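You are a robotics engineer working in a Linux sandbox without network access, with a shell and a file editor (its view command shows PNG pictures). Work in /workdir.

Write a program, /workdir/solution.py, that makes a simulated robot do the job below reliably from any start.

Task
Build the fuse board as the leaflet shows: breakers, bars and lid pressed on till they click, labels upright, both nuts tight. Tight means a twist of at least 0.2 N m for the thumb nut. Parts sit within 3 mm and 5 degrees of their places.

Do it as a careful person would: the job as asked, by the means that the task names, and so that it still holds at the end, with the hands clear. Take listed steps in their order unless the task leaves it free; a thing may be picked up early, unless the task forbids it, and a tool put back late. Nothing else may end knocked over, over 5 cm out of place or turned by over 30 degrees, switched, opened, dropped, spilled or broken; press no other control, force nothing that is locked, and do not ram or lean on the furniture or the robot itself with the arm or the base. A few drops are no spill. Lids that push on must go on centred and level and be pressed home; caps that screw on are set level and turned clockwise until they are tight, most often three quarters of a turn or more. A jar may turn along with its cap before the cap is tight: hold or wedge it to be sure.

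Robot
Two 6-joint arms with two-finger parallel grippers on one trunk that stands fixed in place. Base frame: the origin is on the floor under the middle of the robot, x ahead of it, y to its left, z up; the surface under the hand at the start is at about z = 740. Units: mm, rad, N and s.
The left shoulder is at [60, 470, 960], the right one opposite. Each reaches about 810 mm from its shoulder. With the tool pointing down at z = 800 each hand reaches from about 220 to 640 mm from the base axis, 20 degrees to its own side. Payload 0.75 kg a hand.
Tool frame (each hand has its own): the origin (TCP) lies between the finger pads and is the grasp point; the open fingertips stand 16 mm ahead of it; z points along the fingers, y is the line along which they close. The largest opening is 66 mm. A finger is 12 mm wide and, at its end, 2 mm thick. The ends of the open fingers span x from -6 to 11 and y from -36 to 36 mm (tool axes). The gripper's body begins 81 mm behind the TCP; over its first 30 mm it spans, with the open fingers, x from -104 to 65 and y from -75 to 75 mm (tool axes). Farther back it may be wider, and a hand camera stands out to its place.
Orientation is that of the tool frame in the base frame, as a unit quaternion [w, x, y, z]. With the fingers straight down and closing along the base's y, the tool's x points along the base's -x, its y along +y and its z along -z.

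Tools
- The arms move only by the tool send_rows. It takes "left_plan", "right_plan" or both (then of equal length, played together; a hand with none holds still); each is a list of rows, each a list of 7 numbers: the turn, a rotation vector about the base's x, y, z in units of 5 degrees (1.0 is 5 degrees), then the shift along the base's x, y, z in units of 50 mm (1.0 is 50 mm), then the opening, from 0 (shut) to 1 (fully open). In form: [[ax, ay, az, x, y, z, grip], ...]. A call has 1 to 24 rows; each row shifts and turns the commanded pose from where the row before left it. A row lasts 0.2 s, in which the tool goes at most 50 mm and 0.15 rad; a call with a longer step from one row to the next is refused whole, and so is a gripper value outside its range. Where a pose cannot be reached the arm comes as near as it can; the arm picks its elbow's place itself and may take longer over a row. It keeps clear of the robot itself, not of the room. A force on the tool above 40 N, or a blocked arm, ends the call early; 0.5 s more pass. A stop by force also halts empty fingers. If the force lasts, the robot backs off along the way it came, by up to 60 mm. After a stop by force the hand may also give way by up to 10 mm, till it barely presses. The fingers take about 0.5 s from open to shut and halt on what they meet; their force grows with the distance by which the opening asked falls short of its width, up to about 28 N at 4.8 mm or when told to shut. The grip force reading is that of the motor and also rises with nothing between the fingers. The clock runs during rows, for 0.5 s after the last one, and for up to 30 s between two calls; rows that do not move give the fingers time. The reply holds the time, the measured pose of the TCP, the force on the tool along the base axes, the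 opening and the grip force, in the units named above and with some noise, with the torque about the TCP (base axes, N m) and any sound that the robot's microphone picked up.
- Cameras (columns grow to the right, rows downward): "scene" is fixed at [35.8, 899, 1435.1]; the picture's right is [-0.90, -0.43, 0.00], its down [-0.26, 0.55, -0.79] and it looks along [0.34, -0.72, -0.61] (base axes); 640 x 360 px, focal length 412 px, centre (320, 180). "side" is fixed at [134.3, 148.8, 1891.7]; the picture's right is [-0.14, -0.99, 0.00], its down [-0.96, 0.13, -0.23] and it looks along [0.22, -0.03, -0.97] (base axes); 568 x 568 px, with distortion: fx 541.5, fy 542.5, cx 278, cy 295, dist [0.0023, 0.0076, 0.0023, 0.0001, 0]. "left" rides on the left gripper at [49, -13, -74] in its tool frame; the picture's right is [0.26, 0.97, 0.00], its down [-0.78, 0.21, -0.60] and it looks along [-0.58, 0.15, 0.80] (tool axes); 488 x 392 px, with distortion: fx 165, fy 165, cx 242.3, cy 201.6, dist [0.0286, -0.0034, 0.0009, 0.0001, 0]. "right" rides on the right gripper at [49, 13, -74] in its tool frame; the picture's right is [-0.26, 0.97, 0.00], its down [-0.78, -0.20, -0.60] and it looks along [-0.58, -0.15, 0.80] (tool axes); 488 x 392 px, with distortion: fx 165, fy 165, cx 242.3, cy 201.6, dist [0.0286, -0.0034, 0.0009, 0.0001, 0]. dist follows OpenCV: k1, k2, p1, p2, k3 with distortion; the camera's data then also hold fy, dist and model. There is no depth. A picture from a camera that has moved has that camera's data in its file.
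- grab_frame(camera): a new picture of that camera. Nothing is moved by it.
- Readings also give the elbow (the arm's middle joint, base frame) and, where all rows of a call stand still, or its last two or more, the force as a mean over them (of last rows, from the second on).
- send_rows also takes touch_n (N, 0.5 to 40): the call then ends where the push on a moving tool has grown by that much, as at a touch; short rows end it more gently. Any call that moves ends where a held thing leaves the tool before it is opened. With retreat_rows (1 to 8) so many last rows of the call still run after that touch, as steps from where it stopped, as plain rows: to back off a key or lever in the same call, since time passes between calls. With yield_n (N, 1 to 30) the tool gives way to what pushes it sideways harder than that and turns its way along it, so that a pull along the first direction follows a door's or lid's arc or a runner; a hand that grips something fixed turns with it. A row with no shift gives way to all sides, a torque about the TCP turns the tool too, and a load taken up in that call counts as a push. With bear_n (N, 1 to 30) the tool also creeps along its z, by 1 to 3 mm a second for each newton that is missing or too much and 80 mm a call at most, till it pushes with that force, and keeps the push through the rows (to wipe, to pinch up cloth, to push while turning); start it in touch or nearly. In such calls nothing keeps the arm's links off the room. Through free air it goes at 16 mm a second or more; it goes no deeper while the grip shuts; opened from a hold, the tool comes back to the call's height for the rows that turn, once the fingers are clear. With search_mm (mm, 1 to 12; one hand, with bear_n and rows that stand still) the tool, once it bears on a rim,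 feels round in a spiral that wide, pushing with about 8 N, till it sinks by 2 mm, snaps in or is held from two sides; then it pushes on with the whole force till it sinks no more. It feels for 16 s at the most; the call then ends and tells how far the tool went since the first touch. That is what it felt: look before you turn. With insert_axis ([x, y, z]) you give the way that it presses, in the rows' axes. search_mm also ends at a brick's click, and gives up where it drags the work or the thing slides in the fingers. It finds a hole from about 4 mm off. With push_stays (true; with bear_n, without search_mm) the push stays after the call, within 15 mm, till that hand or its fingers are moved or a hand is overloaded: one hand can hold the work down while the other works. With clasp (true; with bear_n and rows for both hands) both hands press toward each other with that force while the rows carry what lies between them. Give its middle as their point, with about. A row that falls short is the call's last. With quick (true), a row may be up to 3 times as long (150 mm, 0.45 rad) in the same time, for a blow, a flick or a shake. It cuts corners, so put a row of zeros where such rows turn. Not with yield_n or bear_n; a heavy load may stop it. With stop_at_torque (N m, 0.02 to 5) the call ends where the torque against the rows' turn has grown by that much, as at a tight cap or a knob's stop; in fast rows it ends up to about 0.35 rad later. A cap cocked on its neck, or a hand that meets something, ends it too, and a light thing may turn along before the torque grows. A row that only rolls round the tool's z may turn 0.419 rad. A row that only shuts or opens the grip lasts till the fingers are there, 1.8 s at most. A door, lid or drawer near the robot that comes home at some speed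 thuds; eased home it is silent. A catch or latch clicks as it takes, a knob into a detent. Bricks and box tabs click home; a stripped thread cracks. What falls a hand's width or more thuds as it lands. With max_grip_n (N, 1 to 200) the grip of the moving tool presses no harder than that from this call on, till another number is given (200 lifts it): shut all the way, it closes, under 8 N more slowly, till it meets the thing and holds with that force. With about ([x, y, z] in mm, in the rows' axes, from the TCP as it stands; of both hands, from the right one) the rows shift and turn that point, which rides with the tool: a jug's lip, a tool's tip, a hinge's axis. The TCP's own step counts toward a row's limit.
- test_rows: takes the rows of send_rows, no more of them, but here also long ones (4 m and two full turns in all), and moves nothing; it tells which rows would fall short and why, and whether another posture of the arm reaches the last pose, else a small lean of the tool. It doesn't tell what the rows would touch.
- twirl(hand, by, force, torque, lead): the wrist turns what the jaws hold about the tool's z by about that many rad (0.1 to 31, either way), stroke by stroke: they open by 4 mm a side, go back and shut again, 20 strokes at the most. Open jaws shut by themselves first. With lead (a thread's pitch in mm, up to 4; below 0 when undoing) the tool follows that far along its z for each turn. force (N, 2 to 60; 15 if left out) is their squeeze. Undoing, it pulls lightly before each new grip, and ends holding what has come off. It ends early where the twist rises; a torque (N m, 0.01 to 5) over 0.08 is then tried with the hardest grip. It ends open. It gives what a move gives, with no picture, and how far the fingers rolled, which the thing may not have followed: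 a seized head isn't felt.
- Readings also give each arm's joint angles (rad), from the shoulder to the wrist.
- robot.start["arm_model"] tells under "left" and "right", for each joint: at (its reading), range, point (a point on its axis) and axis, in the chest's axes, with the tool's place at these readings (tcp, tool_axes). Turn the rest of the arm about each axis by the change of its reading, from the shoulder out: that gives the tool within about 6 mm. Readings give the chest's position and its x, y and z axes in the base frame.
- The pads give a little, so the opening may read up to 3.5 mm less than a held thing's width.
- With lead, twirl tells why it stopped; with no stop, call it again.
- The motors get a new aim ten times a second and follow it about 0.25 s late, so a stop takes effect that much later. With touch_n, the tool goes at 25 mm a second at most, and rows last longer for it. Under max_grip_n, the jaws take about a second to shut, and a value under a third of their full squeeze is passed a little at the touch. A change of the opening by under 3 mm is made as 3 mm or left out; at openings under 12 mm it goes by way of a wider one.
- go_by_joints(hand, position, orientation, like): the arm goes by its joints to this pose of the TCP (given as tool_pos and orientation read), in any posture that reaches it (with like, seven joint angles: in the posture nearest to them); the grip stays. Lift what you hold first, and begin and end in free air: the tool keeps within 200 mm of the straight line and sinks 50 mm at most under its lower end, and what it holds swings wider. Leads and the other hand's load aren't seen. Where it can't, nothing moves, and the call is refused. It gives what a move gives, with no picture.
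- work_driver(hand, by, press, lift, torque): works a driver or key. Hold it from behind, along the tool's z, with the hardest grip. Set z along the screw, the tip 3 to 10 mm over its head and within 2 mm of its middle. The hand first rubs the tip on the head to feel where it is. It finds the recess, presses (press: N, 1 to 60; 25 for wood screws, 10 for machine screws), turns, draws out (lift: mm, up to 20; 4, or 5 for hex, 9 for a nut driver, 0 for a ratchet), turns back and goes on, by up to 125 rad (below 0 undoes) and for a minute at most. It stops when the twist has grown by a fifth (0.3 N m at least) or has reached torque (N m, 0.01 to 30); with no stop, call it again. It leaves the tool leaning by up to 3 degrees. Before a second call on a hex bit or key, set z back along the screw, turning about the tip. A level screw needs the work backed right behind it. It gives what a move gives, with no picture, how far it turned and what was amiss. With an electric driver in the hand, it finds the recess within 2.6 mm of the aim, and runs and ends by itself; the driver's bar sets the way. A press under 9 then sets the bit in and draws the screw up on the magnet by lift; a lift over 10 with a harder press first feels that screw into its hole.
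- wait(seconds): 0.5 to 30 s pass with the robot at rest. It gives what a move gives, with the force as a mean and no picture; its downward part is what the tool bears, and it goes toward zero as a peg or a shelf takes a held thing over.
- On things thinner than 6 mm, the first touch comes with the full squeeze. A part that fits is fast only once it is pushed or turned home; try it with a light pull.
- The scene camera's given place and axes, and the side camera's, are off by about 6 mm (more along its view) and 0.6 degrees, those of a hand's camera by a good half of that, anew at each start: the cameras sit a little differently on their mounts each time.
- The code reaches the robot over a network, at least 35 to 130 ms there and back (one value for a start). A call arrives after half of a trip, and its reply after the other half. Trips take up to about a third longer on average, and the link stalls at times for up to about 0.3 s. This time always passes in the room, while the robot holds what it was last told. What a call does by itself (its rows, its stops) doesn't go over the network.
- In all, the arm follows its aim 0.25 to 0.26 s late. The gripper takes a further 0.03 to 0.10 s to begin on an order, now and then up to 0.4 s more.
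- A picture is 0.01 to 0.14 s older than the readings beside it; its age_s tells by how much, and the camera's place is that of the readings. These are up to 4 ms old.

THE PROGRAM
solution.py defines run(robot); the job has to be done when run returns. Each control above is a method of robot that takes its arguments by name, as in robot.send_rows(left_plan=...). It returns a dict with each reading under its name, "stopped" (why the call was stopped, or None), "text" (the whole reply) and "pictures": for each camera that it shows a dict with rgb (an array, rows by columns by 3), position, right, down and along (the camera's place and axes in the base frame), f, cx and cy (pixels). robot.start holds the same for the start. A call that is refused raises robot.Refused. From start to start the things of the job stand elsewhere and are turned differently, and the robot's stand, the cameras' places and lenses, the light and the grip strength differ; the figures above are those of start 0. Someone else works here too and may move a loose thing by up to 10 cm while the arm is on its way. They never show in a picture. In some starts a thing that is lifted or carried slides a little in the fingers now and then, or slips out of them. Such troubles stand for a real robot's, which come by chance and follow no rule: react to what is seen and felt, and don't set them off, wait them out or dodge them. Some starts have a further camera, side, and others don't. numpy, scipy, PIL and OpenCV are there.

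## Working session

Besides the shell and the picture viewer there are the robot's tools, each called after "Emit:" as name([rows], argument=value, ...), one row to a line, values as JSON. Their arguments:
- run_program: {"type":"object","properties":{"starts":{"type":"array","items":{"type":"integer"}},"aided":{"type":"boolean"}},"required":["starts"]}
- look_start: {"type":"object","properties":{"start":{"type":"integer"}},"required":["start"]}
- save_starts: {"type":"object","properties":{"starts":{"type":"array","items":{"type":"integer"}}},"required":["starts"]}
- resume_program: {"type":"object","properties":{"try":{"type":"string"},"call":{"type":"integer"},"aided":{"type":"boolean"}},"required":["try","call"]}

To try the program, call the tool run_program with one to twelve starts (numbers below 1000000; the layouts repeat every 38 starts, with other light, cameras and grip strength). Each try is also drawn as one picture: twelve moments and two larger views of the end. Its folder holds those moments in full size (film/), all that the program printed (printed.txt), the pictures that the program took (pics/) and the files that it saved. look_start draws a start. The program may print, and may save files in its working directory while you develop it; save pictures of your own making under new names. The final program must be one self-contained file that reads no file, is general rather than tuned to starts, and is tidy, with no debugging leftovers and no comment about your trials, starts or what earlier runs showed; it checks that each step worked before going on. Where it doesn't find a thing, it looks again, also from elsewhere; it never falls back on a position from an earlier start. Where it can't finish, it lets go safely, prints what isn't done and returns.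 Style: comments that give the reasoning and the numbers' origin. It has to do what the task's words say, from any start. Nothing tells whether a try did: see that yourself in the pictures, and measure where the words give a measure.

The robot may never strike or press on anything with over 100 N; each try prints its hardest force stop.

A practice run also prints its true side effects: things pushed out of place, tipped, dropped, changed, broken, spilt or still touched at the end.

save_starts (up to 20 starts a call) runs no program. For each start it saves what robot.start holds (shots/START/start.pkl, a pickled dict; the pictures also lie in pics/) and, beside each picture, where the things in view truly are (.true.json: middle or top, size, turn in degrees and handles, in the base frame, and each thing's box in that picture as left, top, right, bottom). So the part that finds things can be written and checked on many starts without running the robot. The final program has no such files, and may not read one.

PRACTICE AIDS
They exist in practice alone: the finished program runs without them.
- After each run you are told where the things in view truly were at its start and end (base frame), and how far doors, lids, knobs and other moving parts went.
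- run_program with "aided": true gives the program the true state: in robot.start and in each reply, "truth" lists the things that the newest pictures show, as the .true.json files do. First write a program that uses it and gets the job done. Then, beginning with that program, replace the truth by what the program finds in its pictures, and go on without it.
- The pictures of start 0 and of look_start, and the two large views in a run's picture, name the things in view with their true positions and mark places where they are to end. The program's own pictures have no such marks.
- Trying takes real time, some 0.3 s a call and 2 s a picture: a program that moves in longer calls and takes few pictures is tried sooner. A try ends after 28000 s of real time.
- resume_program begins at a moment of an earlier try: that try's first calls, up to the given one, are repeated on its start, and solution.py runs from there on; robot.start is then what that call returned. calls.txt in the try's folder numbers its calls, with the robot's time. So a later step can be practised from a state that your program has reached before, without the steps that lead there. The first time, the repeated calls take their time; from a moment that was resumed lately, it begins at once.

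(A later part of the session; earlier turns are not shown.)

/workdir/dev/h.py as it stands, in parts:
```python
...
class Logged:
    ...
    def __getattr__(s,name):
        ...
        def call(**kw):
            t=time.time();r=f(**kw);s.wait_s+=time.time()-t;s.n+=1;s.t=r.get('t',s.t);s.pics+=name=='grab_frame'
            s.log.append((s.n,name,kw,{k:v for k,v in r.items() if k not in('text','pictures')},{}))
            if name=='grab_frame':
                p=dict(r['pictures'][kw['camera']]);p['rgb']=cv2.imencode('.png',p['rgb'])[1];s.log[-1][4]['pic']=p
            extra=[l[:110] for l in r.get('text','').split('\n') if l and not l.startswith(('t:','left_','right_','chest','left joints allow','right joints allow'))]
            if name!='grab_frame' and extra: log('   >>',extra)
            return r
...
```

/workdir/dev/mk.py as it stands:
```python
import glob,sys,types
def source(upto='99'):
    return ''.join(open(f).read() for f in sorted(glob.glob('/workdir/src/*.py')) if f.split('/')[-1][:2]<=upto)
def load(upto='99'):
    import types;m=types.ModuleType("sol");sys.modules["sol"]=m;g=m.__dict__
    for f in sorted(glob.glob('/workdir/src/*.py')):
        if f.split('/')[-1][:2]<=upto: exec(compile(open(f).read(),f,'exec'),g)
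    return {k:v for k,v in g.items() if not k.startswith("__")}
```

```bash
cd /workdir; sed -i "s/'left joints allow','right joints allow'/'left joints allow','right joints allow','stops so far'/" dev/h.py; cat > dev/lg.sh <<'EOF'
#!/bin/bash
# lg.sh run from to
grep -v "stops so far: [0-9]*, the hardest at [0-9]* N'\]$" /workdir/runs/$1/out.txt | awk -v a=$2 -v b=$3 '$1>=a && $1<=b' | sed 's/  */ /g; s/\[ /[/g; s/ \]/]/g; s/(the readings are.*//' | cut -c1-${4:-170}
EOF
chmod +x dev/lg.sh; dev/lg.sh 011_start1 211 470
```

```text
 211 press 27 F [-1.7, 3.9, 26.5] z 27.7 part [-0.8 0.6 3.5][-0. 0.1 0.1]
 212 press 34 F [7.1, -6.4, 30.4] z 27.5 part [-1. 0.5 3.3][-0.1 0.2 0.1]
 215 line err [-4.2 1.1 -13.8] 
 215 inserted False
 216 look l fixed 0.62 hand [0.1 -0.4 -1.] earth 85/133 moved [0.6 -0. -0.9][-2.1 0.2 0.4] 
 219 look l fixed 0.51 hand [-0.8 -1.1 1.3] earth 50/101 moved [-0. 0.1 -2.9][-0.1 0.1 -0.] 
 219 lies_in True [-0.2 0.3 0.5][-1.9 0.6 0.2]
 219 thumb
 221 look l fixed 0.68 hand [-0.6 -0.5 0.8] earth 11/37 moved [-0.1 -0.1 0.2][-0.2 -0.3 -0.1] 
 222 line err [2.1 -0.8 2.9] 
 223 press 12 F [-2.1, 1.9, 13.7] z 52.0 
 224 press 20 F [10.3, -8.7, 17.4] z 51.8 
 225 press 27 F [6.9, -6.4, 24.2] z 50.6 
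 226 >> ['stops so far: 2, the hardest at 40 N', 'stopped in row 4 (left hand): the force on the tool passed its limit at 40 N 
 226 !! earth: the left arm was stopped: stopped in row 4 (left hand): the force on the tool passed its limit at 40 N 
 226 recover
 226 pick earth left cost 12 at [63.1 -47.7 21.3] tilt 2 w 56 pad [0. 0. 19.] lean 45 > 45 to [63.4 -47.9 6.9] True
 227 line err [2.8 -4. 6.9] 
 231 look l fixed 0.62 hand [-0.4 -0.1 1.] earth 82/132 moved [-0.9 1.7 4.6][6.3 0.7 1.] 
 231 take earth True [62.2 -45.9 26.3] 91/143 gain 555/555 [-0.1 0.1 0.4][1. 0.2 0.3]
 232 line err [-0.2 -1.5 0.7] 
 233 line err [-1.3 0.3 -1.] 
 234 holds 55.4 33.0
 236 look l fixed 0.41 hand [-0.6 -0.8 1.] earth 86/146 moved [0.4 -0.9 -2.][-5.4 -1.9 -1.6] part [1.6 1.6 32.9][-5.4 -2.1 -1.3]
 237 line err [0.6 -1.7 1.6] part [0.6 -1.8 18.4][-0.4 -0.1 -0.2]
 238 look l fixed 0.39 hand [-0.7 0.2 1.] earth 88/144 moved [-0.8 -0.1 2.4][1. -0.8 0.3] part [-0.1 -1.9 20.9][0.6 -0.8 0.1]
 239 line err [-0.8 1.2 -2.8] part [-0.8 1.3 10.][-0. 0. 0.3]
 240 line err [1.3 0. 4.8] part [1.3 0. 4.6][-0.2 0. 0.2]
 241 press 12 F [-1.7, 3.0, 11.8] z 33.8 part [1.2 0. 3.9][0.1 -0.4 0.]
 242 press 20 F [7.5, -7.8, 16.2] z 32.3 part [0.8 0.6 2.4][0.4 -0.3 -0.1]
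 243 press 27 F [7.1, -7.0, 21.8] z 31.7 part [0.1 0.4 1.7][0.1 -0. 0.1]
 246 line err [-1.4 -0.3 -8.2] 
 246 inserted True
 247 look l fixed 0.66 hand [0. 0.3 -0.1] earth 89/132 moved [-0.8 -0.4 1.4][-0.1 0.7 -0.3] 
 247 lies_in True [-0.5 -0.1 4.4][0.1 0.6 -0.3]
 247 == main t 410 wall 665 wait 609 pics 55
 247 pick main right cost 34 at [112.3 -412.5 14.6] tilt 77 w 47 pad [-33. -6. 23.6] lean 13 > 0 to [-161.1 -100.7 17.2] False
 251 look r fixed 0.60 hand [-2.6 -2.8 -2.4] main 153/188 moved [0. -0.5 -0.1][-0.4 0.3 0.1] 
 251 take main True [112.3 -413. 14.4] 154/189 gain 8102/2607 [-0. -0. 0.][-0. 0. 0.]
 252 line err [-0.7 0.9 -1.7] 
 253 line err [-1.4 -0.4 -2.3] 
 254 line err [0.3 1. -2.] 
 255 holds 47.4 32.8
 255 put
 257 look r fixed 0.66 hand [0.8 -1.9 0.4] main 128/135 moved [2.5 -2.2 0.5][0. -0.9 -1.3] 
 258 line err [0.1 -0.5 1.4] 
 261 line err [0.5 -0.1 -4.1] 
 261 pick main left cost 21 at [-167.4 -63.3 17.3] tilt 90 w 44 pad [0. 0. 58.5] lean 22 > 68 to [-145.7 98.3 0.] False
 264 look l fixed 0.61 hand [-1. -0.8 0.6] main 307/349 moved [-1.2 -1.4 0.6][0. 0.2 0.2] 
 264 take main True [-168.5 -64.7 17.8] 307/349 gain 7531/2861 [-0. -0. -0.][-0. 0. 0.]
 265 line err [0.2 0.4 -0.] 
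 266 line err [-1.4 1.8 0.] 
 267 line err [-0.4 -1. 0.5] 
 268 holds 44.5 32.5
 268 put
 271 look l fixed 0.55 hand [0.4 -0.3 0.7] main 227/277 moved [0.9 -0.3 0.5][-0.5 -0.1 -0.] 
 272 line err [-0. -0.2 1.7] 
 275 line err [0.5 0. 0.8] 
 275 pick main left cost 9 at [-145.7 98. 37.9] tilt 0 w 44 pad [0. 0. 58.5] lean 15 > 15 to [-0.2 72.2 6.] True
 278 look l fixed 0.79 hand [-1. 0.4 0.2] main 287/324 moved [-0.7 0.6 1.2][-0.4 0.2 -0.1] 
 278 take main True [-146.4 98.6 39.] 315/354 gain 3940/1672 [-0. -0. -0.][-0.1 0.1 0.]
 279 line err [1.7 -0.3 0.2] 
 280 line err [1. -0.2 1.2] 
 281 holds 44.5 32.9
 283 look l fixed 0.63 hand [-0.9 0.2 0.7] main 223/307 moved [-0.9 0.9 -0.4][-0.2 -0.1 -0.1] part [1.3 -3.5 80.2][-0. 0.1 -0.2]
 284 line err [2. 0.9 -2.2] part [4. -2.2 39.1][-0. 0.2 0.4]
 285 look l fixed 0.65 hand [-0.6 -0.2 0.9] main 210/298 moved [-0.5 -0.1 1.1][0.1 -0.1 0.1] part [3.5 -2.3 40.2][0.1 0. 0.5]
 286 line err [0.2 -0.3 -1.3] part [2.1 -3.3 36.][0. 0. -0.2]
 287 line err [-0.8 0.5 -0.2] part [1.2 -2.4 24.1][0.1 -0.1 -0.2]
 288 line err [1.4 0.2 6.9] part [1.4 0. 5.9][-0.3 -0. 0.4]
 289 press 12 F [15.2, -6.8, 12.8] z 76.3 part [0.4 0.4 2.9][-0.3 0.1 0.3]
 290 press 20 F [13.0, -6.3, 17.8] z 72.8 part [-0.2 0.9 -0.7][-0.2 0.1 0.1]
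 293 line err [-0.4 0.3 -4.9] 
 293 inserted True
 294 look l fixed 0.58 hand [-0.8 0.1 0.4] main 218/271 moved [-0.4 0.1 0.5][0. -0.9 0.2] 
 294 lies_in True [-0.2 0.8 0.9][-0.3 -1. 0.2]
 294 == trip t 496 wall 778 wait 715 pics 63
 294 pick trip right cost 21 at [-223.2 -316.2 17.9] tilt 90 w 44 pad [0. -6. 58.5] lean 30 > 60 to [-154. -72.1 0.] False
 298 look r fixed 0.54 hand [1. -1.1 -0.2] trip 258/332 moved [-0.2 0.8 -0.1][0.3 -0.5 0.] 
 298 take trip True [-223.5 -315.4 17.8] 259/332 gain 5008/2877 [-0. 0. -0.][-0. 0. 0.]
 299 line err [1.1 0.4 1.1] 
 300 line err [-0.1 1.2 1.3] 
 301 holds 44.5 33.2
 301 put
 305 look r fixed 0.71 hand [-0.9 -1.1 -0.] trip 273/315 moved [-0.9 -0.5 0.5][-0.6 0.2 -0.3] 
 306 line err [2. -1. 2.2] 
 309 line err [-1. -0.5 -1.3] 
 309 pick trip left cost 9 at [-151.6 -73.2 37.9] tilt 0 w 44 pad [0. 0. 58.5] lean 15 > 15 to [-0.3 36.2 6.] True
 312 look l fixed 0.75 hand [-0.8 -0.2 0.9] trip 278/327 moved [-0.5 -1.3 1.6][-0.4 -0.5 0.4] 
 312 take trip True [-152.1 -74.5 39.5] 278/327 gain 3748/1618 [-0. -0. 0.][-0. -0. -0.]
 313 line err [-1. 0.8 -1.2] 
 314 line err [-0.5 -0.9 1.3] 
 315 holds 44.5 33.3
 317 look l fixed 0.71 hand [-0.8 0. 0.1] trip 228/298 moved [-0.9 0.5 -0.9][-0.1 0.2 0.1] part [0.8 -2.9 79.8][-0. 0.7 0.1]
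 318 line err [0.5 -1.5 -0.6] part [2.5 -4.6 40.7][-0.1 0.1 -0.2]
 319 look l fixed 0.67 hand [-0.5 0.5 0.6] trip 231/293 moved [-0.6 0.6 0.6][0.1 0. 0.1] part [1.9 -4. 41.3][-0. 0.1 -0.1]
 320 line err [0.2 -1.2 -0.] part [2.2 -4.3 37.3][-0.1 -0. -0.3]
 321 line err [-0.6 1.5 -2.2] part [1.3 -1.4 22.1][0.1 0.1 0.1]
 322 line err [0.6 -1.5 6.1] part [0.8 -1.7 5.1][-0.3 -0.3 0.4]
 323 press 12 F [-2.1, 0.9, 7.0] z 77.7 part [0.4 -1.1 4.1][-0.4 -0.2 0.4]
 324 press 20 F [3.2, -1.3, 11.1] z 73.9 part [0.2 0.2 0.4][-0.2 -0.1 0.]
 327 line err [-0.4 0. -5.4] 
 327 inserted True
 328 look l fixed 0.66 hand [-1. 0.1 0.1] trip 245/300 moved [-0.4 -0.3 0.7][-0.7 -0.6 -0.1] 
 328 lies_in True [-0.1 0. 1.][-0.8 -0.7 -0.1]
 328 == orange t 558 wall 865 wait 798 pics 69
 328 pick orange right cost 19 at [47.4 -264.7 38.3] tilt 0 w 44 pad [0. 0. 58.5] lean 23 > 22 to [-166.9 -86.4 0.] False
 331 look r fixed 0.66 hand [-0.9 -0.4 -0.6] orange 198/234 moved [0.2 0.3 0.3][0.4 -0.6 -0.4] 
 331 take orange True [47.6 -264.4 38.6] 197/233 gain 1638/760 [0. 0. -0.][0. -0. -0.]
 332 line err [-1. 1.3 -4.3] 
 333 line err [0.5 -0.2 -0.8] 
 334 holds 44.2 33.4
 334 put
 336 look r fixed 0.72 hand [-0.4 -0.9 0.1] orange 135/161 moved [-0.4 -0.6 -0.5][-0.1 0. 0.5] 
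 337 line err [0.7 0.3 2.8] 
 340 line err [0.9 -0.2 -4.2] 
 340 pick orange left cost 10 at [-166.3 -86.4 37.9] tilt 0 w 44 pad [0. -3. 58.5] lean 15 > 15 to [-0.4 9.1 5.9] True
 343 look l fixed 0.73 hand [-1.6 0.3 0.2] orange 233/255 moved [0.1 -1.5 0.8][-0.2 -0.3 -0.] 
 343 take orange True [-166.2 -87.9 38.7] 232/254 gain 2488/1024 [-0. -0. 0.][-0. 0. 0.]
 344 line err [-1.6 -0.6 -1.6] 
 345 line err [0.7 0.7 1.6] 
 346 holds 44.2 32.4
 348 look l fixed 0.73 hand [-0.7 0.6 0.4] orange 153/207 moved [-0.7 0.8 -1.][-0.6 -0.2 0.3] part [0.2 -3.5 82.][-0.5 -0.2 0.2]
 349 line err [0.8 1.7 -2.2] part [2.7 -1.4 39.1][-0. 0.1 0.1]
 350 look l fixed 0.69 hand [-1. 0. 0.7] orange 146/206 moved [-0.9 -0. 0.7][-0.3 -0.1 0.] part [1.8 -1.4 39.8][-0.3 0.1 0.2]
 351 line err [-1. 0.1 -1.7] part [0.9 -2.6 35.6][0.4 0.2 -0.]
 352 line err [-1. 1.1 -2.8] part [0.9 -1.8 21.5][0.2 0.2 0.1]
 353 line err [-0. -1.4 5.9] part [0.1 -1.5 4.9][-0.3 -0.2 0.1]
 354 press 12 F [3.0, -3.0, 9.6] z 78.6 part [1.3 -1.6 5.1][-0.5 -0.3 0.2]
 355 press 20 F [14.3, -8.7, 13.2] z 75.6 part [0.7 1.1 2.1][-0.3 0. 0.1]
 356 press 27 F [14.0, -10.1, 22.0] z 73.0 part [0.9 1.6 -0.5][-0.2 0. -0.]
 359 line err [-0.7 -0.7 -4.9] 
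 359 inserted True
 360 look l fixed 0.68 hand [-0.7 -0. 0.6] orange 173/220 moved [-0.5 0. 0.][-0.6 -0.3 0.] 
 360 lies_in True [-0.3 0.9 -0.3][-0.7 -0.2 -0.1]
 360 == blue t 610 wall 948 wait 876 pics 75
 360 pick blue right cost 19 at [-62.5 -364.4 37.9] tilt 0 w 44 pad [0. 0. 58.5] lean 15 > 15 to [-172.5 -85.4 0.] False
 363 look r fixed 0.69 hand [-1. -1. -0.2] blue 229/250 moved [-0.1 0. 0.3][0.5 -0.1 0.] 
 363 take blue True [-62.6 -364.4 38.2] 228/249 gain 2338/974 [0. -0. -0.][0. -0. -0.]
 364 line err [-0.5 -0.2 -0.8] 
 365 line err [-0. -0.3 0.8] 
 366 holds 44.2 33.2
 366 put
 368 look r fixed 0.71 hand [0.4 -1.1 -0.4] blue 201/238 moved [0.5 -0.1 0.][0.2 -0.3 -0.] 
 369 line err [-0.7 0.9 1.6] 
 372 line err [0.1 -0.7 -3.6] 
 372 pick blue left cost 10 at [-173.3 -84.4 37.9] tilt 0 w 44 pad [0. -3. 58.5] lean 15 > 15 to [-0.4 -8.8 5.9] True
 375 look l fixed 0.70 hand [-0.7 0.2 1.4] blue 227/254 moved [0. -1.4 0.4][-0.2 -0.4 0.] 
 375 take blue True [-173.3 -85.8 38.3] 227/254 gain 2399/1020 [0. -0. -0.][0. -0. 0.]
 376 line err [-0.2 -0.3 -0.1] 
 377 line err [0.6 0.7 0.9] 
 378 holds 44.2 32.7
 380 look l fixed 0.74 hand [-0.6 0.7 0.5] blue 152/206 moved [-0.6 -0.4 0.7][-0.9 -0.2 -0.] part [1.1 -2.9 83.3][-0.6 0.2 -0.]
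 381 line err [-0. 0.2 -2.9] part [1.7 -2.6 38.4][0.4 0.5 -0.]
 382 look l fixed 0.71 hand [-0.9 -0.1 1.] blue 144/203 moved [-0.9 -0.2 1.][-0.3 0.1 0.1] part [0.8 -2.8 39.4][0.2 0.6 0.1]
 383 line err [0.7 -0.7 -3.6] part [2.7 -3.8 33.7][-0.2 0.1 -0.1]
 384 line err [-0.5 0.3 -2.4] part [1.5 -2.6 21.9][0.2 -0. 0.1]
 385 line err [1.8 -0.7 6.5] part [1.7 -1. 5.6][-0.6 0.1 0.]
 386 press 12 F [14.7, -10.2, 11.8] z 76.1 part [0.5 -1.8 3.6][-0.7 -0.1 -0.]
 387 press 20 F [17.9, -12.1, 17.3] z 73.1 part [0.4 0.9 0.7][-0.4 -0.1 -0.1]
 390 line err [-1.3 0.7 -7.9] 
 390 inserted True
 391 look l fixed 0.70 hand [-1. 0.1 0.] blue 176/221 moved [-0.9 0. -1.][-0.4 -0.5 -0.2] 
 391 lies_in True [-0.2 0.9 0.6][-0.8 -0.7 -0.2]
 391 == blue t 662 wall 1028 wait 951 pics 81
 391 pick blue right cost 20 at [47.4 -204.8 38.3] tilt 0 w 44 pad [0. 0. 58.5] lean 30 > 30 to [-166.7 -77. 0.] False
 394 look r fixed 0.74 hand [-0.8 -1.3 0.3] blue 154/176 moved [0.2 0. 0.1][0.1 -0.4 0.1] 
 394 take blue True [47.6 -204.8 38.4] 154/176 gain 1579/724 [-0. 0. 0.][0. -0. 0.]
 395 line err [1.4 0.8 -0.5] 
 396 line err [-1.1 0.7 -2.2] 
 397 line err [0.2 -1. -1.9] 
 398 holds 44.2 32.7
 398 put
 400 look r fixed 0.65 hand [0.3 -1.2 -0.8] blue 120/143 moved [0.2 -0.6 -2.8][0.2 0.2 -0.1] 
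 401 line err [-0.8 -0.8 1.6] 
 404 line err [-0.4 -2. -4.9] 
 404 pick blue left cost 10 at [-167.6 -77.6 37.9] tilt 0 w 44 pad [0. -3. 58.5] lean 15 > 15 to [-0.5 -26.8 5.9] True
 407 look l fixed 0.71 hand [-0.7 0.1 1.4] blue 228/255 moved [-0.2 -2.2 0.7][-0.3 -0.3 -0.2] 
 407 take blue True [-167.8 -79.7 38.6] 228/255 gain 2419/1007 [0. -0. 0.][-0. -0. 0.]
 408 line err [-0.5 1.2 -0.2] 
 409 line err [-0. 0.3 1.1] 
 410 holds 44.2 33.1
 412 look l fixed 0.75 hand [-1. 0.2 -0.2] blue 153/207 moved [-1.1 -0.5 -0.7][-0.3 -0.1 0.2] part [0.8 -5.3 83.2][-0.5 0. 0.5]
 413 line err [0.8 1.3 -4.4] part [2.7 -1.7 36.9][0.1 0.2 0.2]
 414 look l fixed 0.71 hand [-0.8 0.4 -0.5] blue 146/202 moved [-0.9 0.4 -0.7][-0.4 0.2 0.] part [1.8 -1.3 36.2][-0.3 0.4 0.2]
 415 line err [-0.5 -0.9 -0.2] part [1.4 -3.9 37.1][-0.1 0.1 -0.]
 416 line err [-0.1 0. 0.8] part [1.8 -2.9 25.][0.1 0.1 -0.4]
 417 line err [1.3 -0. 3.7] part [1.3 -0.3 2.7][-0.6 -0. 0.1]
 418 press 12 F [7.0, -5.1, 12.9] z 74.4 part [1.1 -0.4 1.9][-0.6 -0. 0.2]
 419 press 20 F [19.7, -13.5, 17.6] z 72.1 part [0.3 1.1 -0.5][-0.3 0. -0.1]
 422 line err [-1.5 0.7 -6.9] 
 422 inserted True
 423 look l fixed 0.68 hand [-0.3 -0.5 1.2] blue 169/216 moved [-0.6 -0.3 1.7][0.9 -0.5 -0.1] 
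 423 lies_in True [-0.4 0.9 0.6][0.6 -0.5 -0.1]
 423 == green t 715 wall 1108 wait 1026 pics 87
 423 pick green right cost 21 at [-62.6 -319.7 38.2] tilt 0 w 44 pad [0. 0. 58.5] lean 15 > 15 to [-214.2 -99.1 0.] False
 426 look r fixed 0.68 hand [-0.6 -1.9 0.3] green 229/256 moved [0. 0.3 0.4][-0.3 -0.1 0.1] 
 426 take green True [-62.5 -319.4 38.6] 229/256 gain 2042/1013 [0. 0. -0.][0. 0. 0.]
 427 line err [-1.1 -0.8 -0.6] 
 428 line err [-1.6 -0.5 0.1] 
 429 holds 44.2 32.9
 429 put
 431 look r fixed 0.66 hand [0.6 -1.1 -0.3] green 190/224 moved [0.4 -1.2 -1.3][-0.5 -0.3 0.2] 
 432 line err [-0.3 -1.5 1.6] 
 435 line err [-0.4 -0.2 -4.6] 
 435 pick green left cost 12 at [-214.7 -100.6 37.9] tilt 0 w 44 pad [0. 0. 58.5] lean 22 > 22 to [-0.5 -44.8 5.9] True
 440 look l fixed 0.57 hand [-0.5 -0.4 1.2] green 169/233 moved [-1.2 -1. 1.1][0.5 -0. 0.3] 
 440 take green True [-215.9 -101.6 39.] 169/230 gain 1474/783 [0. -0. -0.][-0. -0. 0.1]
 441 line err [0.2 -0.9 -0.] 
 442 line err [-0.2 0.8 1.5] 
 443 holds 44.2 33.1
 447 look l fixed 0.74 hand [-0.7 0.4 0.1] green 96/139 moved [-0.7 -0.7 -0.5][-0.8 -0. -0.3] part [1.5 -5.7 79.9][-0.7 0.1 -0.3]
 448 line err [1.5 1.9 -0.2] part [3.6 -1.1 41.1][-0. -0.1 0.4]
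 449 look l fixed 0.73 hand [-0.9 0. 0.6] green 92/132 moved [-1. 0.1 0.4][-0.3 0.3 0.3] part [2.6 -1. 41.5][-0.4 0.2 0.7]
 450 line err [-1.8 -0.6 -2.2] part [0. -3.4 35.][0.4 0.2 -0.5]
 451 line err [-1.6 0.4 -3.1] part [0.1 -2.5 21.2][0.2 0.5 0.1]
 452 line err [1.1 -1.9 5.5] part [1.2 -2.3 4.6][-0.8 -0.1 0.1]
 453 press 12 F [0.1, -0.2, 8.1] z 75.9 part [-0.4 -0.6 2.5][-0.4 0.1 -0.1]
 454 press 20 F [11.7, -8.7, 15.3] z 73.7 part [0.1 1.6 0.3][-0.3 0.2 -0.]
 457 line err [-1.1 -0.3 -6.8] 
 457 inserted True
 458 look l fixed 0.70 hand [-0.3 0.3 1.] green 111/158 moved [-0.6 -1.2 0.6][0.2 -1.1 0.7] 
 458 lies_in True [-0.5 0.4 1.5][-0.1 -1. 0.7]
 458 == green t 785 wall 1206 wait 1119 pics 93
 458 pick green right cost 15 at [-62.6 -274.6 38.4] tilt 0 w 44 pad [0. -3. 58.5] lean 53 > 53 to [-0.5 -62.7 5.9] True
 461 look r fixed 0.72 hand [-1.2 0.4 -0.1] green 229/250 moved [0.1 -0.3 -0.2][0. 0.1 0.] 
 461 take green True [-62.5 -274.9 38.2] 229/250 gain 2013/1227 [-0. -0. -0.][0. 0. 0.]
 462 line err [0.4 0.9 0.7] 
 463 line err [-0.2 -0.2 1.6] 
 464 holds 44.2 33.4
 466 look r fixed 0.74 hand [-0.3 -1.1 0.1] green 157/193 moved [0.3 0. 0.1][-0.3 -1.2 -0.1] part [2.3 -4.2 80.9][-0.6 -1.1 0.3]
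 467 line err [0.3 -1.8 0.1] part [2.3 -5. 41.3][-0.4 0. -0.1]
 468 look r fixed 0.72 hand [-0.6 -0.3 -0.3] green 159/197 moved [-0.6 -0.3 -0.2][0. 0. -0.1] part [1.7 -5.3 41.1][-0.4 0. -0.2]
 469 line err [-0.6 -0.9 -5.4] part [1.1 -4. 31.9][-0.1 0.5 -0.1]
 470 line err [-2.6 2.1 -2.5] part [-0.7 -1. 21.8][-0.2 0.2 0.2]
```

```bash
cd /workdir; dev/lg.sh 011_start1 471 700
```

```text
 471 line err [1.4 1.2 6.2] part [1.5 1.5 5.3][0.7 -0.2 -0.1]
 472 press 12 F [6.8, 5.5, 9.6] z 74.1 part [1.5 0.9 5.4][0.5 -0.3 -0.]
 473 press 20 F [15.7, 11.0, 10.4] z 71.9 part [0.9 -0.2 3.1][0.1 -0.2 0.]
 474 press 27 F [12.2, 8.8, 20.5] z 69.2 part [0.7 -1. 0.4][-0.1 -0.6 0.4]
 477 line err [-1. -0.4 -7.7] 
 477 inserted True
 478 look r fixed 0.72 hand [-0.9 -0.8 0.3] green 179/208 moved [-0.8 -0.6 -0.1][-0.4 -0. -0.4] 
 478 lies_in True [0.3 -0.9 0.9][-0.4 -0.6 -0.1]
 478 == blank t 816 wall 1257 wait 1169 pics 97
 478 pick blank right cost 14 at [-186.4 -397.1 8.9] tilt 90 w 44 pad [0. 3. 58.5] lean 38 > 53 to [-0.6 -80.7 5.8] True
 481 look r fixed 0.70 hand [0.3 -0.3 -0.7] blank 172/213 moved [0. 0.2 -0.2][-0.7 -0.1 0.1] 
 481 take blank True [-186.3 -396.9 8.7] 172/213 gain 5539/2275 [-0. -0. 0.][-0. 0. 0.]
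 482 line err [-2.5 0.8 0.6] 
 483 line err [-1.6 -0.2 1.7] 
 484 line err [1. -1.1 1.] 
 485 holds 43.8 33.3
 488 look r fixed 0.77 hand [-1.2 0.1 1.2] blank 90/117 moved [-0.8 0.4 1.7][-0. 0.2 0.3] part [0.8 -5.1 80.][-0.4 1.1 0.3]
 489 line err [0.5 0.9 0.1] part [2.7 -2.1 41.4][0.1 -0.5 0.2]
 490 look r fixed 0.74 hand [-0.3 -0.5 -0.] blank 79/117 moved [-0.3 -0.5 -0.][0.3 1.5 0.6] part [2.5 -2.6 41.4][0.3 1. 0.8]
 491 line err [-0.6 0.5 -6.9] part [1. -2.6 30.4][-0.1 0.8 0.2]
 492 line err [-2.5 0.2 -3.5] part [-0.7 -2.9 20.7][-0.1 0.3 0.]
 493 line err [1.5 1.2 8.4] part [1.7 1.4 7.5][0.3 -0.3 -0.1]
 494 press 12 F [1.9, 1.6, 10.8] z 73.7 part [0.6 1.9 6.][0.2 -0.2 -0.1]
 495 press 20 F [2.8, 1.2, 17.0] z 72.5 part [0.7 1.7 4.8][0.2 -0.4 -0.1]
 496 press 27 F [13.0, 8.2, 20.5] z 68.9 part [0.2 0.8 1.1][-0. -0.3 -0.1]
 499 line err [-0.5 0.8 -6.2] 
 499 inserted True
 500 look r fixed 0.76 hand [-0.4 -0.8 0.5] blank 99/120 moved [-1.4 -0.6 1.3][-1.2 -1.3 -0.8] 
 500 lies_in True [-0.6 -0.4 1.6][-1.1 -1.4 -1.2]
 500 == comb t 854 wall 1318 wait 1228 pics 101
 500 make_room
 500 pick lid left cost 0 at [-186.8 332.4 12.8] tilt 0 w 57 pad [0. 0. 14.] lean 15 > 15 to [-147.4 183.6 -0.] False
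 503 look l fixed 0.65 hand [-0.2 -0.2 0.7] lid 37/48 moved [-0.4 -0.2 0.3][0. 0.8 -0.1] 
 503 take lid True [-187.3 332.3 13.1] 37/48 gain 11834/7161 [-0.1 0.1 0.1][-0.1 0.4 0.]
 504 line err [-0.5 -0.4 1.2] 
 505 line err [0.4 1.1 1.] 
 506 holds 57.0 32.7
 506 put
 508 look l fixed 0.67 hand [-0.9 -0.1 0.8] lid 29/33 moved [-0.8 0.6 0.8][-0.4 -0.9 0.2] 
 509 line err [1.8 -0.9 3.1] 
 512 line err [-0.8 -0.8 -1.] 
 512 make_room
 512 pick lid left cost 0 at [-146.1 182.9 12.] tilt 0 w 57 pad [0. 0. 14.] lean 15 > 15 to [-157.1 175.9 -0.] False
 514 look l fixed 0.68 hand [-0.6 -0.4 0.8] lid 30/42 moved [-0.9 -0.4 0.7][-0.4 -0.5 -0.1] 
 514 take lid True [-147.1 182.4 12.7] 30/42 gain 12743/7246 [-0. -0.1 -0.][0. 0. -0.]
 515 line err [-0.1 0.2 0.1] 
 516 line err [0.2 -0.5 1.] 
 517 holds 57.0 33.1
 517 put
 519 look l fixed 0.62 hand [-0.6 0.1 0.2] lid 30/41 moved [-0.5 -0.6 0.4][0.6 -0.6 0.3] 
 520 line err [0.4 0.8 2.6] 
 523 line err [-0. -0.8 -1.2] 
 523 make_room
 523 pick lid left cost 0 at [-156.4 176.7 12.] tilt 0 w 57 pad [0. 0. 14.] lean 15 > 15 to [-167.2 183.5 -0.] False
 525 look l fixed 0.66 hand [-0.6 -0.7 0.3] lid 31/42 moved [-1.6 -0.7 0.8][0.6 0.3 -0.1] 
 525 take lid True [-158.1 175.9 12.8] 31/42 gain 11659/7173 [-0. -0. -0.][0. 0. 0.]
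 526 line err [0.5 0.9 -0.2] 
 527 line err [0.3 -1.1 0.9] 
 528 holds 57.0 32.7
 528 put
 530 look l fixed 0.68 hand [-1.2 0. 0.6] lid 26/42 moved [-1.8 2.4 0.4][-0.7 0.3 0.2] 
 531 line err [-0.5 0.4 2.7] 
 534 line err [1.1 -1.3 -0.6] 
 534 make_room
 534 pick lid left cost 0 at [-168. 184.2 12.] tilt 0 w 57 pad [0. 0. 14.] lean 15 > 15 to [-165.2 235.2 -0.] False
 536 look l fixed 0.65 hand [-0.1 -0.3 0.3] lid 32/42 moved [-0.4 -1.8 1.][0.6 0.7 -0.1] 
 536 take lid True [-168.4 182.2 13.] 32/42 gain 11790/7203 [0. -0.2 -0.][0. 0. 0.]
 537 line err [0.9 0.1 1.5] 
 538 line err [-1.4 -0.8 0.4] 
 539 holds 57.0 32.8
 539 put
 541 look l fixed 0.71 hand [-0.7 0.3 -0.] lid 23/44 moved [-0.8 0.6 0.2][-0.4 -0.7 0.1] 
 542 line err [0.1 -0.6 2.8] 
 545 line err [0.6 -0.4 -1.3] 
 545 make_room
 545 pick lid left cost 0 at [-164.9 234.8 12.] tilt 0 w 57 pad [0. 0. 14.] lean 15 > 15 to [-168.7 214.6 -0.] False
 547 look l fixed 0.70 hand [-0.6 0.3 0.2] lid 34/42 moved [-1.3 0. 1.1][0.6 0.6 -0.1] 
 547 take lid True [-166.2 234.8 13.1] 34/42 gain 13255/7192 [-0. -0. 0.][-0. 0. -0.]
 548 line err [0.1 0.3 -1.3] 
 549 line err [-0.4 -0.6 -0.4] 
 550 holds 57.0 33.1
 550 put
 552 look l fixed 0.70 hand [-0.3 0.3 0.7] lid 27/44 moved [0.1 -1.5 0.3][-0. -0.5 0.2] 
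 553 line err [0.7 0.1 1.9] 
 556 line err [0.1 -0.2 -2.2] 
 556 make_room
 556 pick lid left cost 0 at [-167.9 214.8 12.] tilt 0 w 57 pad [0. 0. 14.] lean 15 > 15 to [-176.7 228.5 -0.] False
 558 look l fixed 0.68 hand [-0.2 -0.3 -0.1] lid 32/42 moved [-1.4 0.8 1.1][0.5 0.8 0.1] 
 558 take lid True [-169.4 215.7 13.2] 32/42 gain 12626/7145 [-0. 0.1 0.][-0. 0. 0.]
 559 line err [-0.3 -0.2 -1.5] 
 560 line err [1. 1.4 -0.3] 
 561 holds 57.0 33.2
 561 put
 563 look l fixed 0.67 hand [-0.7 0.1 0.2] lid 26/40 moved [-0.7 -0.2 -0.2][-0.5 -0.4 0.1] 
 564 line err [1. -0. 2.5] 
 567 line err [0.8 -1.3 -0.5] 
 567 !! SKIPPED comb
 567 recover
 567 == sleeve t 956 wall 1469 wait 1363 pics 113
 567 pick sleeve left cost 9 at [-213.3 -225.7 20.2] tilt 0 w 16 pad [0. 0. 30.] lean 23 > 22 to [-0.7 122.3 22.] True
 570 look l fixed 0.66 hand [-0.4 0.7 -0.2] sleeve 21/43 moved [0. 0.1 0.2][-0.2 -0.2 -1.4] 
 570 take sleeve True [-213. -225.6 20.4] 34/51 gain 194/144 [0.2 0. -0.][0.1 -0.3 0.4]
 571 line err [0.2 -0.8 -2.1] 
 572 line err [-1. 2. -4.7] 
 573 line err [0.9 -0.3 0.2] 
 574 holds 14.7 32.8
 578 look l fixed 0.69 hand [-1.6 -1.5 0.5] sleeve 44/51 moved [-1.9 -2.6 1.2][0.8 0.1 1.3] part [-2.5 -1.8 69.9][1. 0.6 1.4]
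 579 line err [0.5 0.3 0.5] part [0.5 0.2 61.5][-0.2 -0. 0.1]
 580 look l fixed 0.68 hand [-0.7 -0.1 1.] sleeve 44/52 moved [-0.7 -0.1 1.1][0.1 0. 1.] part [-0.2 0.1 62.6][-0.1 -0. 1.1]
 581 line err [0.7 -0.1 0.6] part [0.7 -0.1 57.6][-0.1 0.3 0.3]
 582 line err [0.3 -0.7 -0.3] part [0.3 -0.7 43.7][-0.1 0. -0.4]
 583 line err [0.2 -1. 2.] part [0.2 -1.1 1.][-0.5 0.1 0.]
 586 line err [-0.4 -1.1 -5.3] 
 586 inserted False
 587 look l fixed 0.68 hand [-1.2 1. -1.1] sleeve 34/45 moved [-0.6 0.7 -0.3][0.1 -0.9 -0.4] 
 590 look l fixed 0.66 hand [-1. -0.2 1.1] sleeve 33/46 moved [-0.2 0.1 -1.7][0.2 0.4 -0.8] 
 590 lies_in True [-0.7 -0.4 -0.][-0.1 -0.4 -1.2]
 590 == sleeve t 1004 wall 1538 wait 1426 pics 118
 590 pick sleeve right cost 10 at [119.6 -299.8 11.] tilt 0 w 16 pad [0. 0. 30.] lean 30 > 30 to [-0.5 -121.7 21.8] True
 593 look r fixed 0.64 hand [-0.2 -0.7 -0.7] sleeve 31/38 moved [-0.8 -0.1 0.4][0. -0.4 0.5] 
 593 take sleeve True [118.8 -300. 11.4] 34/43 gain 250/128 [-0. -0.1 0.][-0.1 -0. 0.5]
 594 line err [0.3 1.3 1.1] 
 595 line err [-1. -0.2 -0.2] 
 596 holds 14.7 33.0
 600 look r fixed 0.74 hand [0.2 -1.5 -0.1] sleeve 39/42 moved [0.8 -1.6 0.7][0.8 0.3 0.2] part [0.4 -1.3 74.2][0.5 0.4 0.5]
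 601 line err [-1.2 -0.3 -2.6] part [-1.2 -0.5 58.3][-0.5 0.2 0.1]
 602 look r fixed 0.77 hand [-0.1 -1. 0.1] sleeve 42/44 moved [-0. -0.9 -0.1][0.4 -0.1 0.6] part [-1.2 -1.3 58.3][-0.1 0.1 0.7]
 603 line err [-0.3 0.3 -0.9] part [-0.4 0.3 56.1][-0. 0.2 0.3]
 604 line err [-0.8 1. -0.6] part [-0.8 1. 43.4][0.1 -0. 0.2]
 605 line err [0.8 0.9 2.2] part [0.8 0.9 1.2][0.1 0. -0.]
 608 line err [-0.5 -0.1 -7.9] 
 608 inserted False
 609 look r fixed 0.74 hand [-0.2 -0.7 0.6] sleeve 43/46 moved [0. -1.3 -0.2][1.8 -0. -0.] 
 609 lies_in True [0.4 0.3 0.8][1.9 -0.1 -0.]
 609 == cover t 1046 wall 1597 wait 1483 pics 122
 609 pick cover left cost 9 at [-0.6 314.7 24.8] tilt 0 w 8 pad [54.8 0. 43.] lean 15 > 15 to [-0.6 0.3 29.8] True
 613 look l fixed 0.54 hand [-1.5 -0.5 -0.7] cover 261/297 moved [-1. 0.3 -1.2][-0.2 0.1 -0.] 
 613 take cover True [-1.6 315. 23.6] 261/298 gain 47470/15557 [-0. 0. -0.][-0. -0. -0.]
 614 line err [1.3 -0.2 -0.2] 
 615 line err [-0.8 0.9 0.3] 
 616 holds 9.6 32.9
 618 look l fixed 0.61 hand [-0.8 0.1 1.4] cover 93/132 moved [-0.6 1. 2.3][0. -0.6 0.2] part [-2.6 1. 42.4][0.3 -0.3 0.]
 619 line err [-0.6 -0.5 -1.5] part [-0.7 -0.3 19.3][0.1 0.3 0.1]
 620 look l fixed 0.60 hand [-1.3 0.2 -0.2] cover 92/126 moved [-1.3 0.4 -0.1][0.2 -0.1 0.1] part [-2.1 0.2 19.2][0.3 0.2 0.2]
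 621 line err [-1.4 0.7 -2.9] part [-1.7 0.9 13.6][0.5 0.4 -0.1]
 622 line err [1.1 -1.3 6.7] part [1.3 -1.9 11.2][-0.6 -0.5 -0.3]
 623 press 5 F [-6.0, 5.4, 4.8] z 88.8 part [-0.3 0.7 8.2][-0. 0.2 -0.3]
 624 line err [-0.2 -0.7 -5.3] part [-0.6 -0.6 15.][0.5 0.7 -0.2]
 625 look l fixed 0.59 hand [-0.9 -0.4 0.1] cover 82/120 moved [-0.7 0.1 0.7][-3. -0.6 0.8] part [-1.3 -0.5 15.7][-2.5 0. 0.6]
 626 line err [-0.7 -0.3 -2.5] part [-0.8 -0.1 14.4][-0. 0.1 0.1]
 627 line err [-0.6 0.1 -1.1] part [-0.5 0. 3.][-0. -0.1 -0.]
 628 line err [-0.3 -0. 1.4] part [-0.3 -0.2 0.4][-0.2 0. -0.]
 631 line err [-2.1 0.8 -3.] 
 631 inserted False
 632 look l fixed 0.67 hand [-0.6 0.8 -0.1] cover 142/178 moved [-0.4 -0.4 0.6][0.2 -0.5 0.1] 
 632 lies_in True [-1.4 -0.1 0.7][0. -0.3 0.]
 632 == nut t 1081 wall 1660 wait 1543 pics 127
 632 pick nut left cost 9 at [-128.4 -127.7 9.3] tilt 1 w 25 pad [0. 0. 10.5] lean 15 > 15 to [-0.7 122.3 69.3] True
 635 look l fixed 0.70 hand [-1.1 -0.4 0.6] nut 104/111 moved [-0.4 -0.1 2.3][-0.6 4.7 -2.] 
 635 take nut True [-128.8 -127.8 11.7] 94/101 gain 707/319 [0. -0. 0.][-0. -0. -1.9]
 636 line err [0.2 -0.5 1.7] 
 637 line err [-0.3 0.2 0.4] 
 638 holds 25.0 33.4
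 642 look l fixed 0.66 hand [-1. -0.1 -0.4] nut 43/80 moved [-1.4 -1.8 -2.4][-1.3 -1.9 -0.3] part [-3.2 -0.8 26.3][-1. -1.2 -0.6]
 643 line err [-0.8 2.5 -1.5] part [-0.9 2.6 17.1][0.2 0.3 0.]
 644 look l fixed 0.64 hand [-0.6 -0.8 1.5] nut 38/79 moved [-0.5 -0.8 1.7][-0.6 -0.3 0.7] part [-1.4 1.8 18.8][-0.4 -0. 0.8]
 645 line err [0.3 -0.1 0.] part [0.3 -0.1 14.6][0. -0.1 -0.1]
 646 line err [1. -0.1 6.] part [1. -0.1 7.6][-0.2 0. 0.]
 647 press 5 F [5.6, -1.6, 12.2] z 90.8 part [0.7 -0.5 7.5][-0.5 -0.1 -0.]
 650 line err [-1. 0.8 -4.7] 
 650 inserted False
 651 look l fixed 0.65 hand [-0.8 0.1 0.6] nut 79/104 moved [-1.2 0. 0.5][2. 0.4 1.] 
 651 lies_in True [-0.5 -0.5 8.][1.5 0.3 1.]
 651 screw
 653 look l fixed 0.69 hand [-1. 0.2 1.1] nut 78/102 moved [-0.1 0.1 -0.4][0.9 -0.3 -1.] 
 654 line err [0.7 -0.5 3.2] 
 658 twist True 235 deg lean 7 err [0.3 0.7 2.4] M [-0.2 -1.3 0.] 25.0
 665 twist True 235 deg lean 7 err [0.2 -0.4 -2.9] M [0.1 -1. -0.2] 25.0
 670 line err [0.2 -0.2 -0.2] 
 670 !! ^^^^^^^^^^^^^^^^^^^^^^^^^^^^^^^^^^^^^^^^^^^^^^^^^^^^^^
 670 !! end t 1163 wall 1804 wait 1684 pics 132
```

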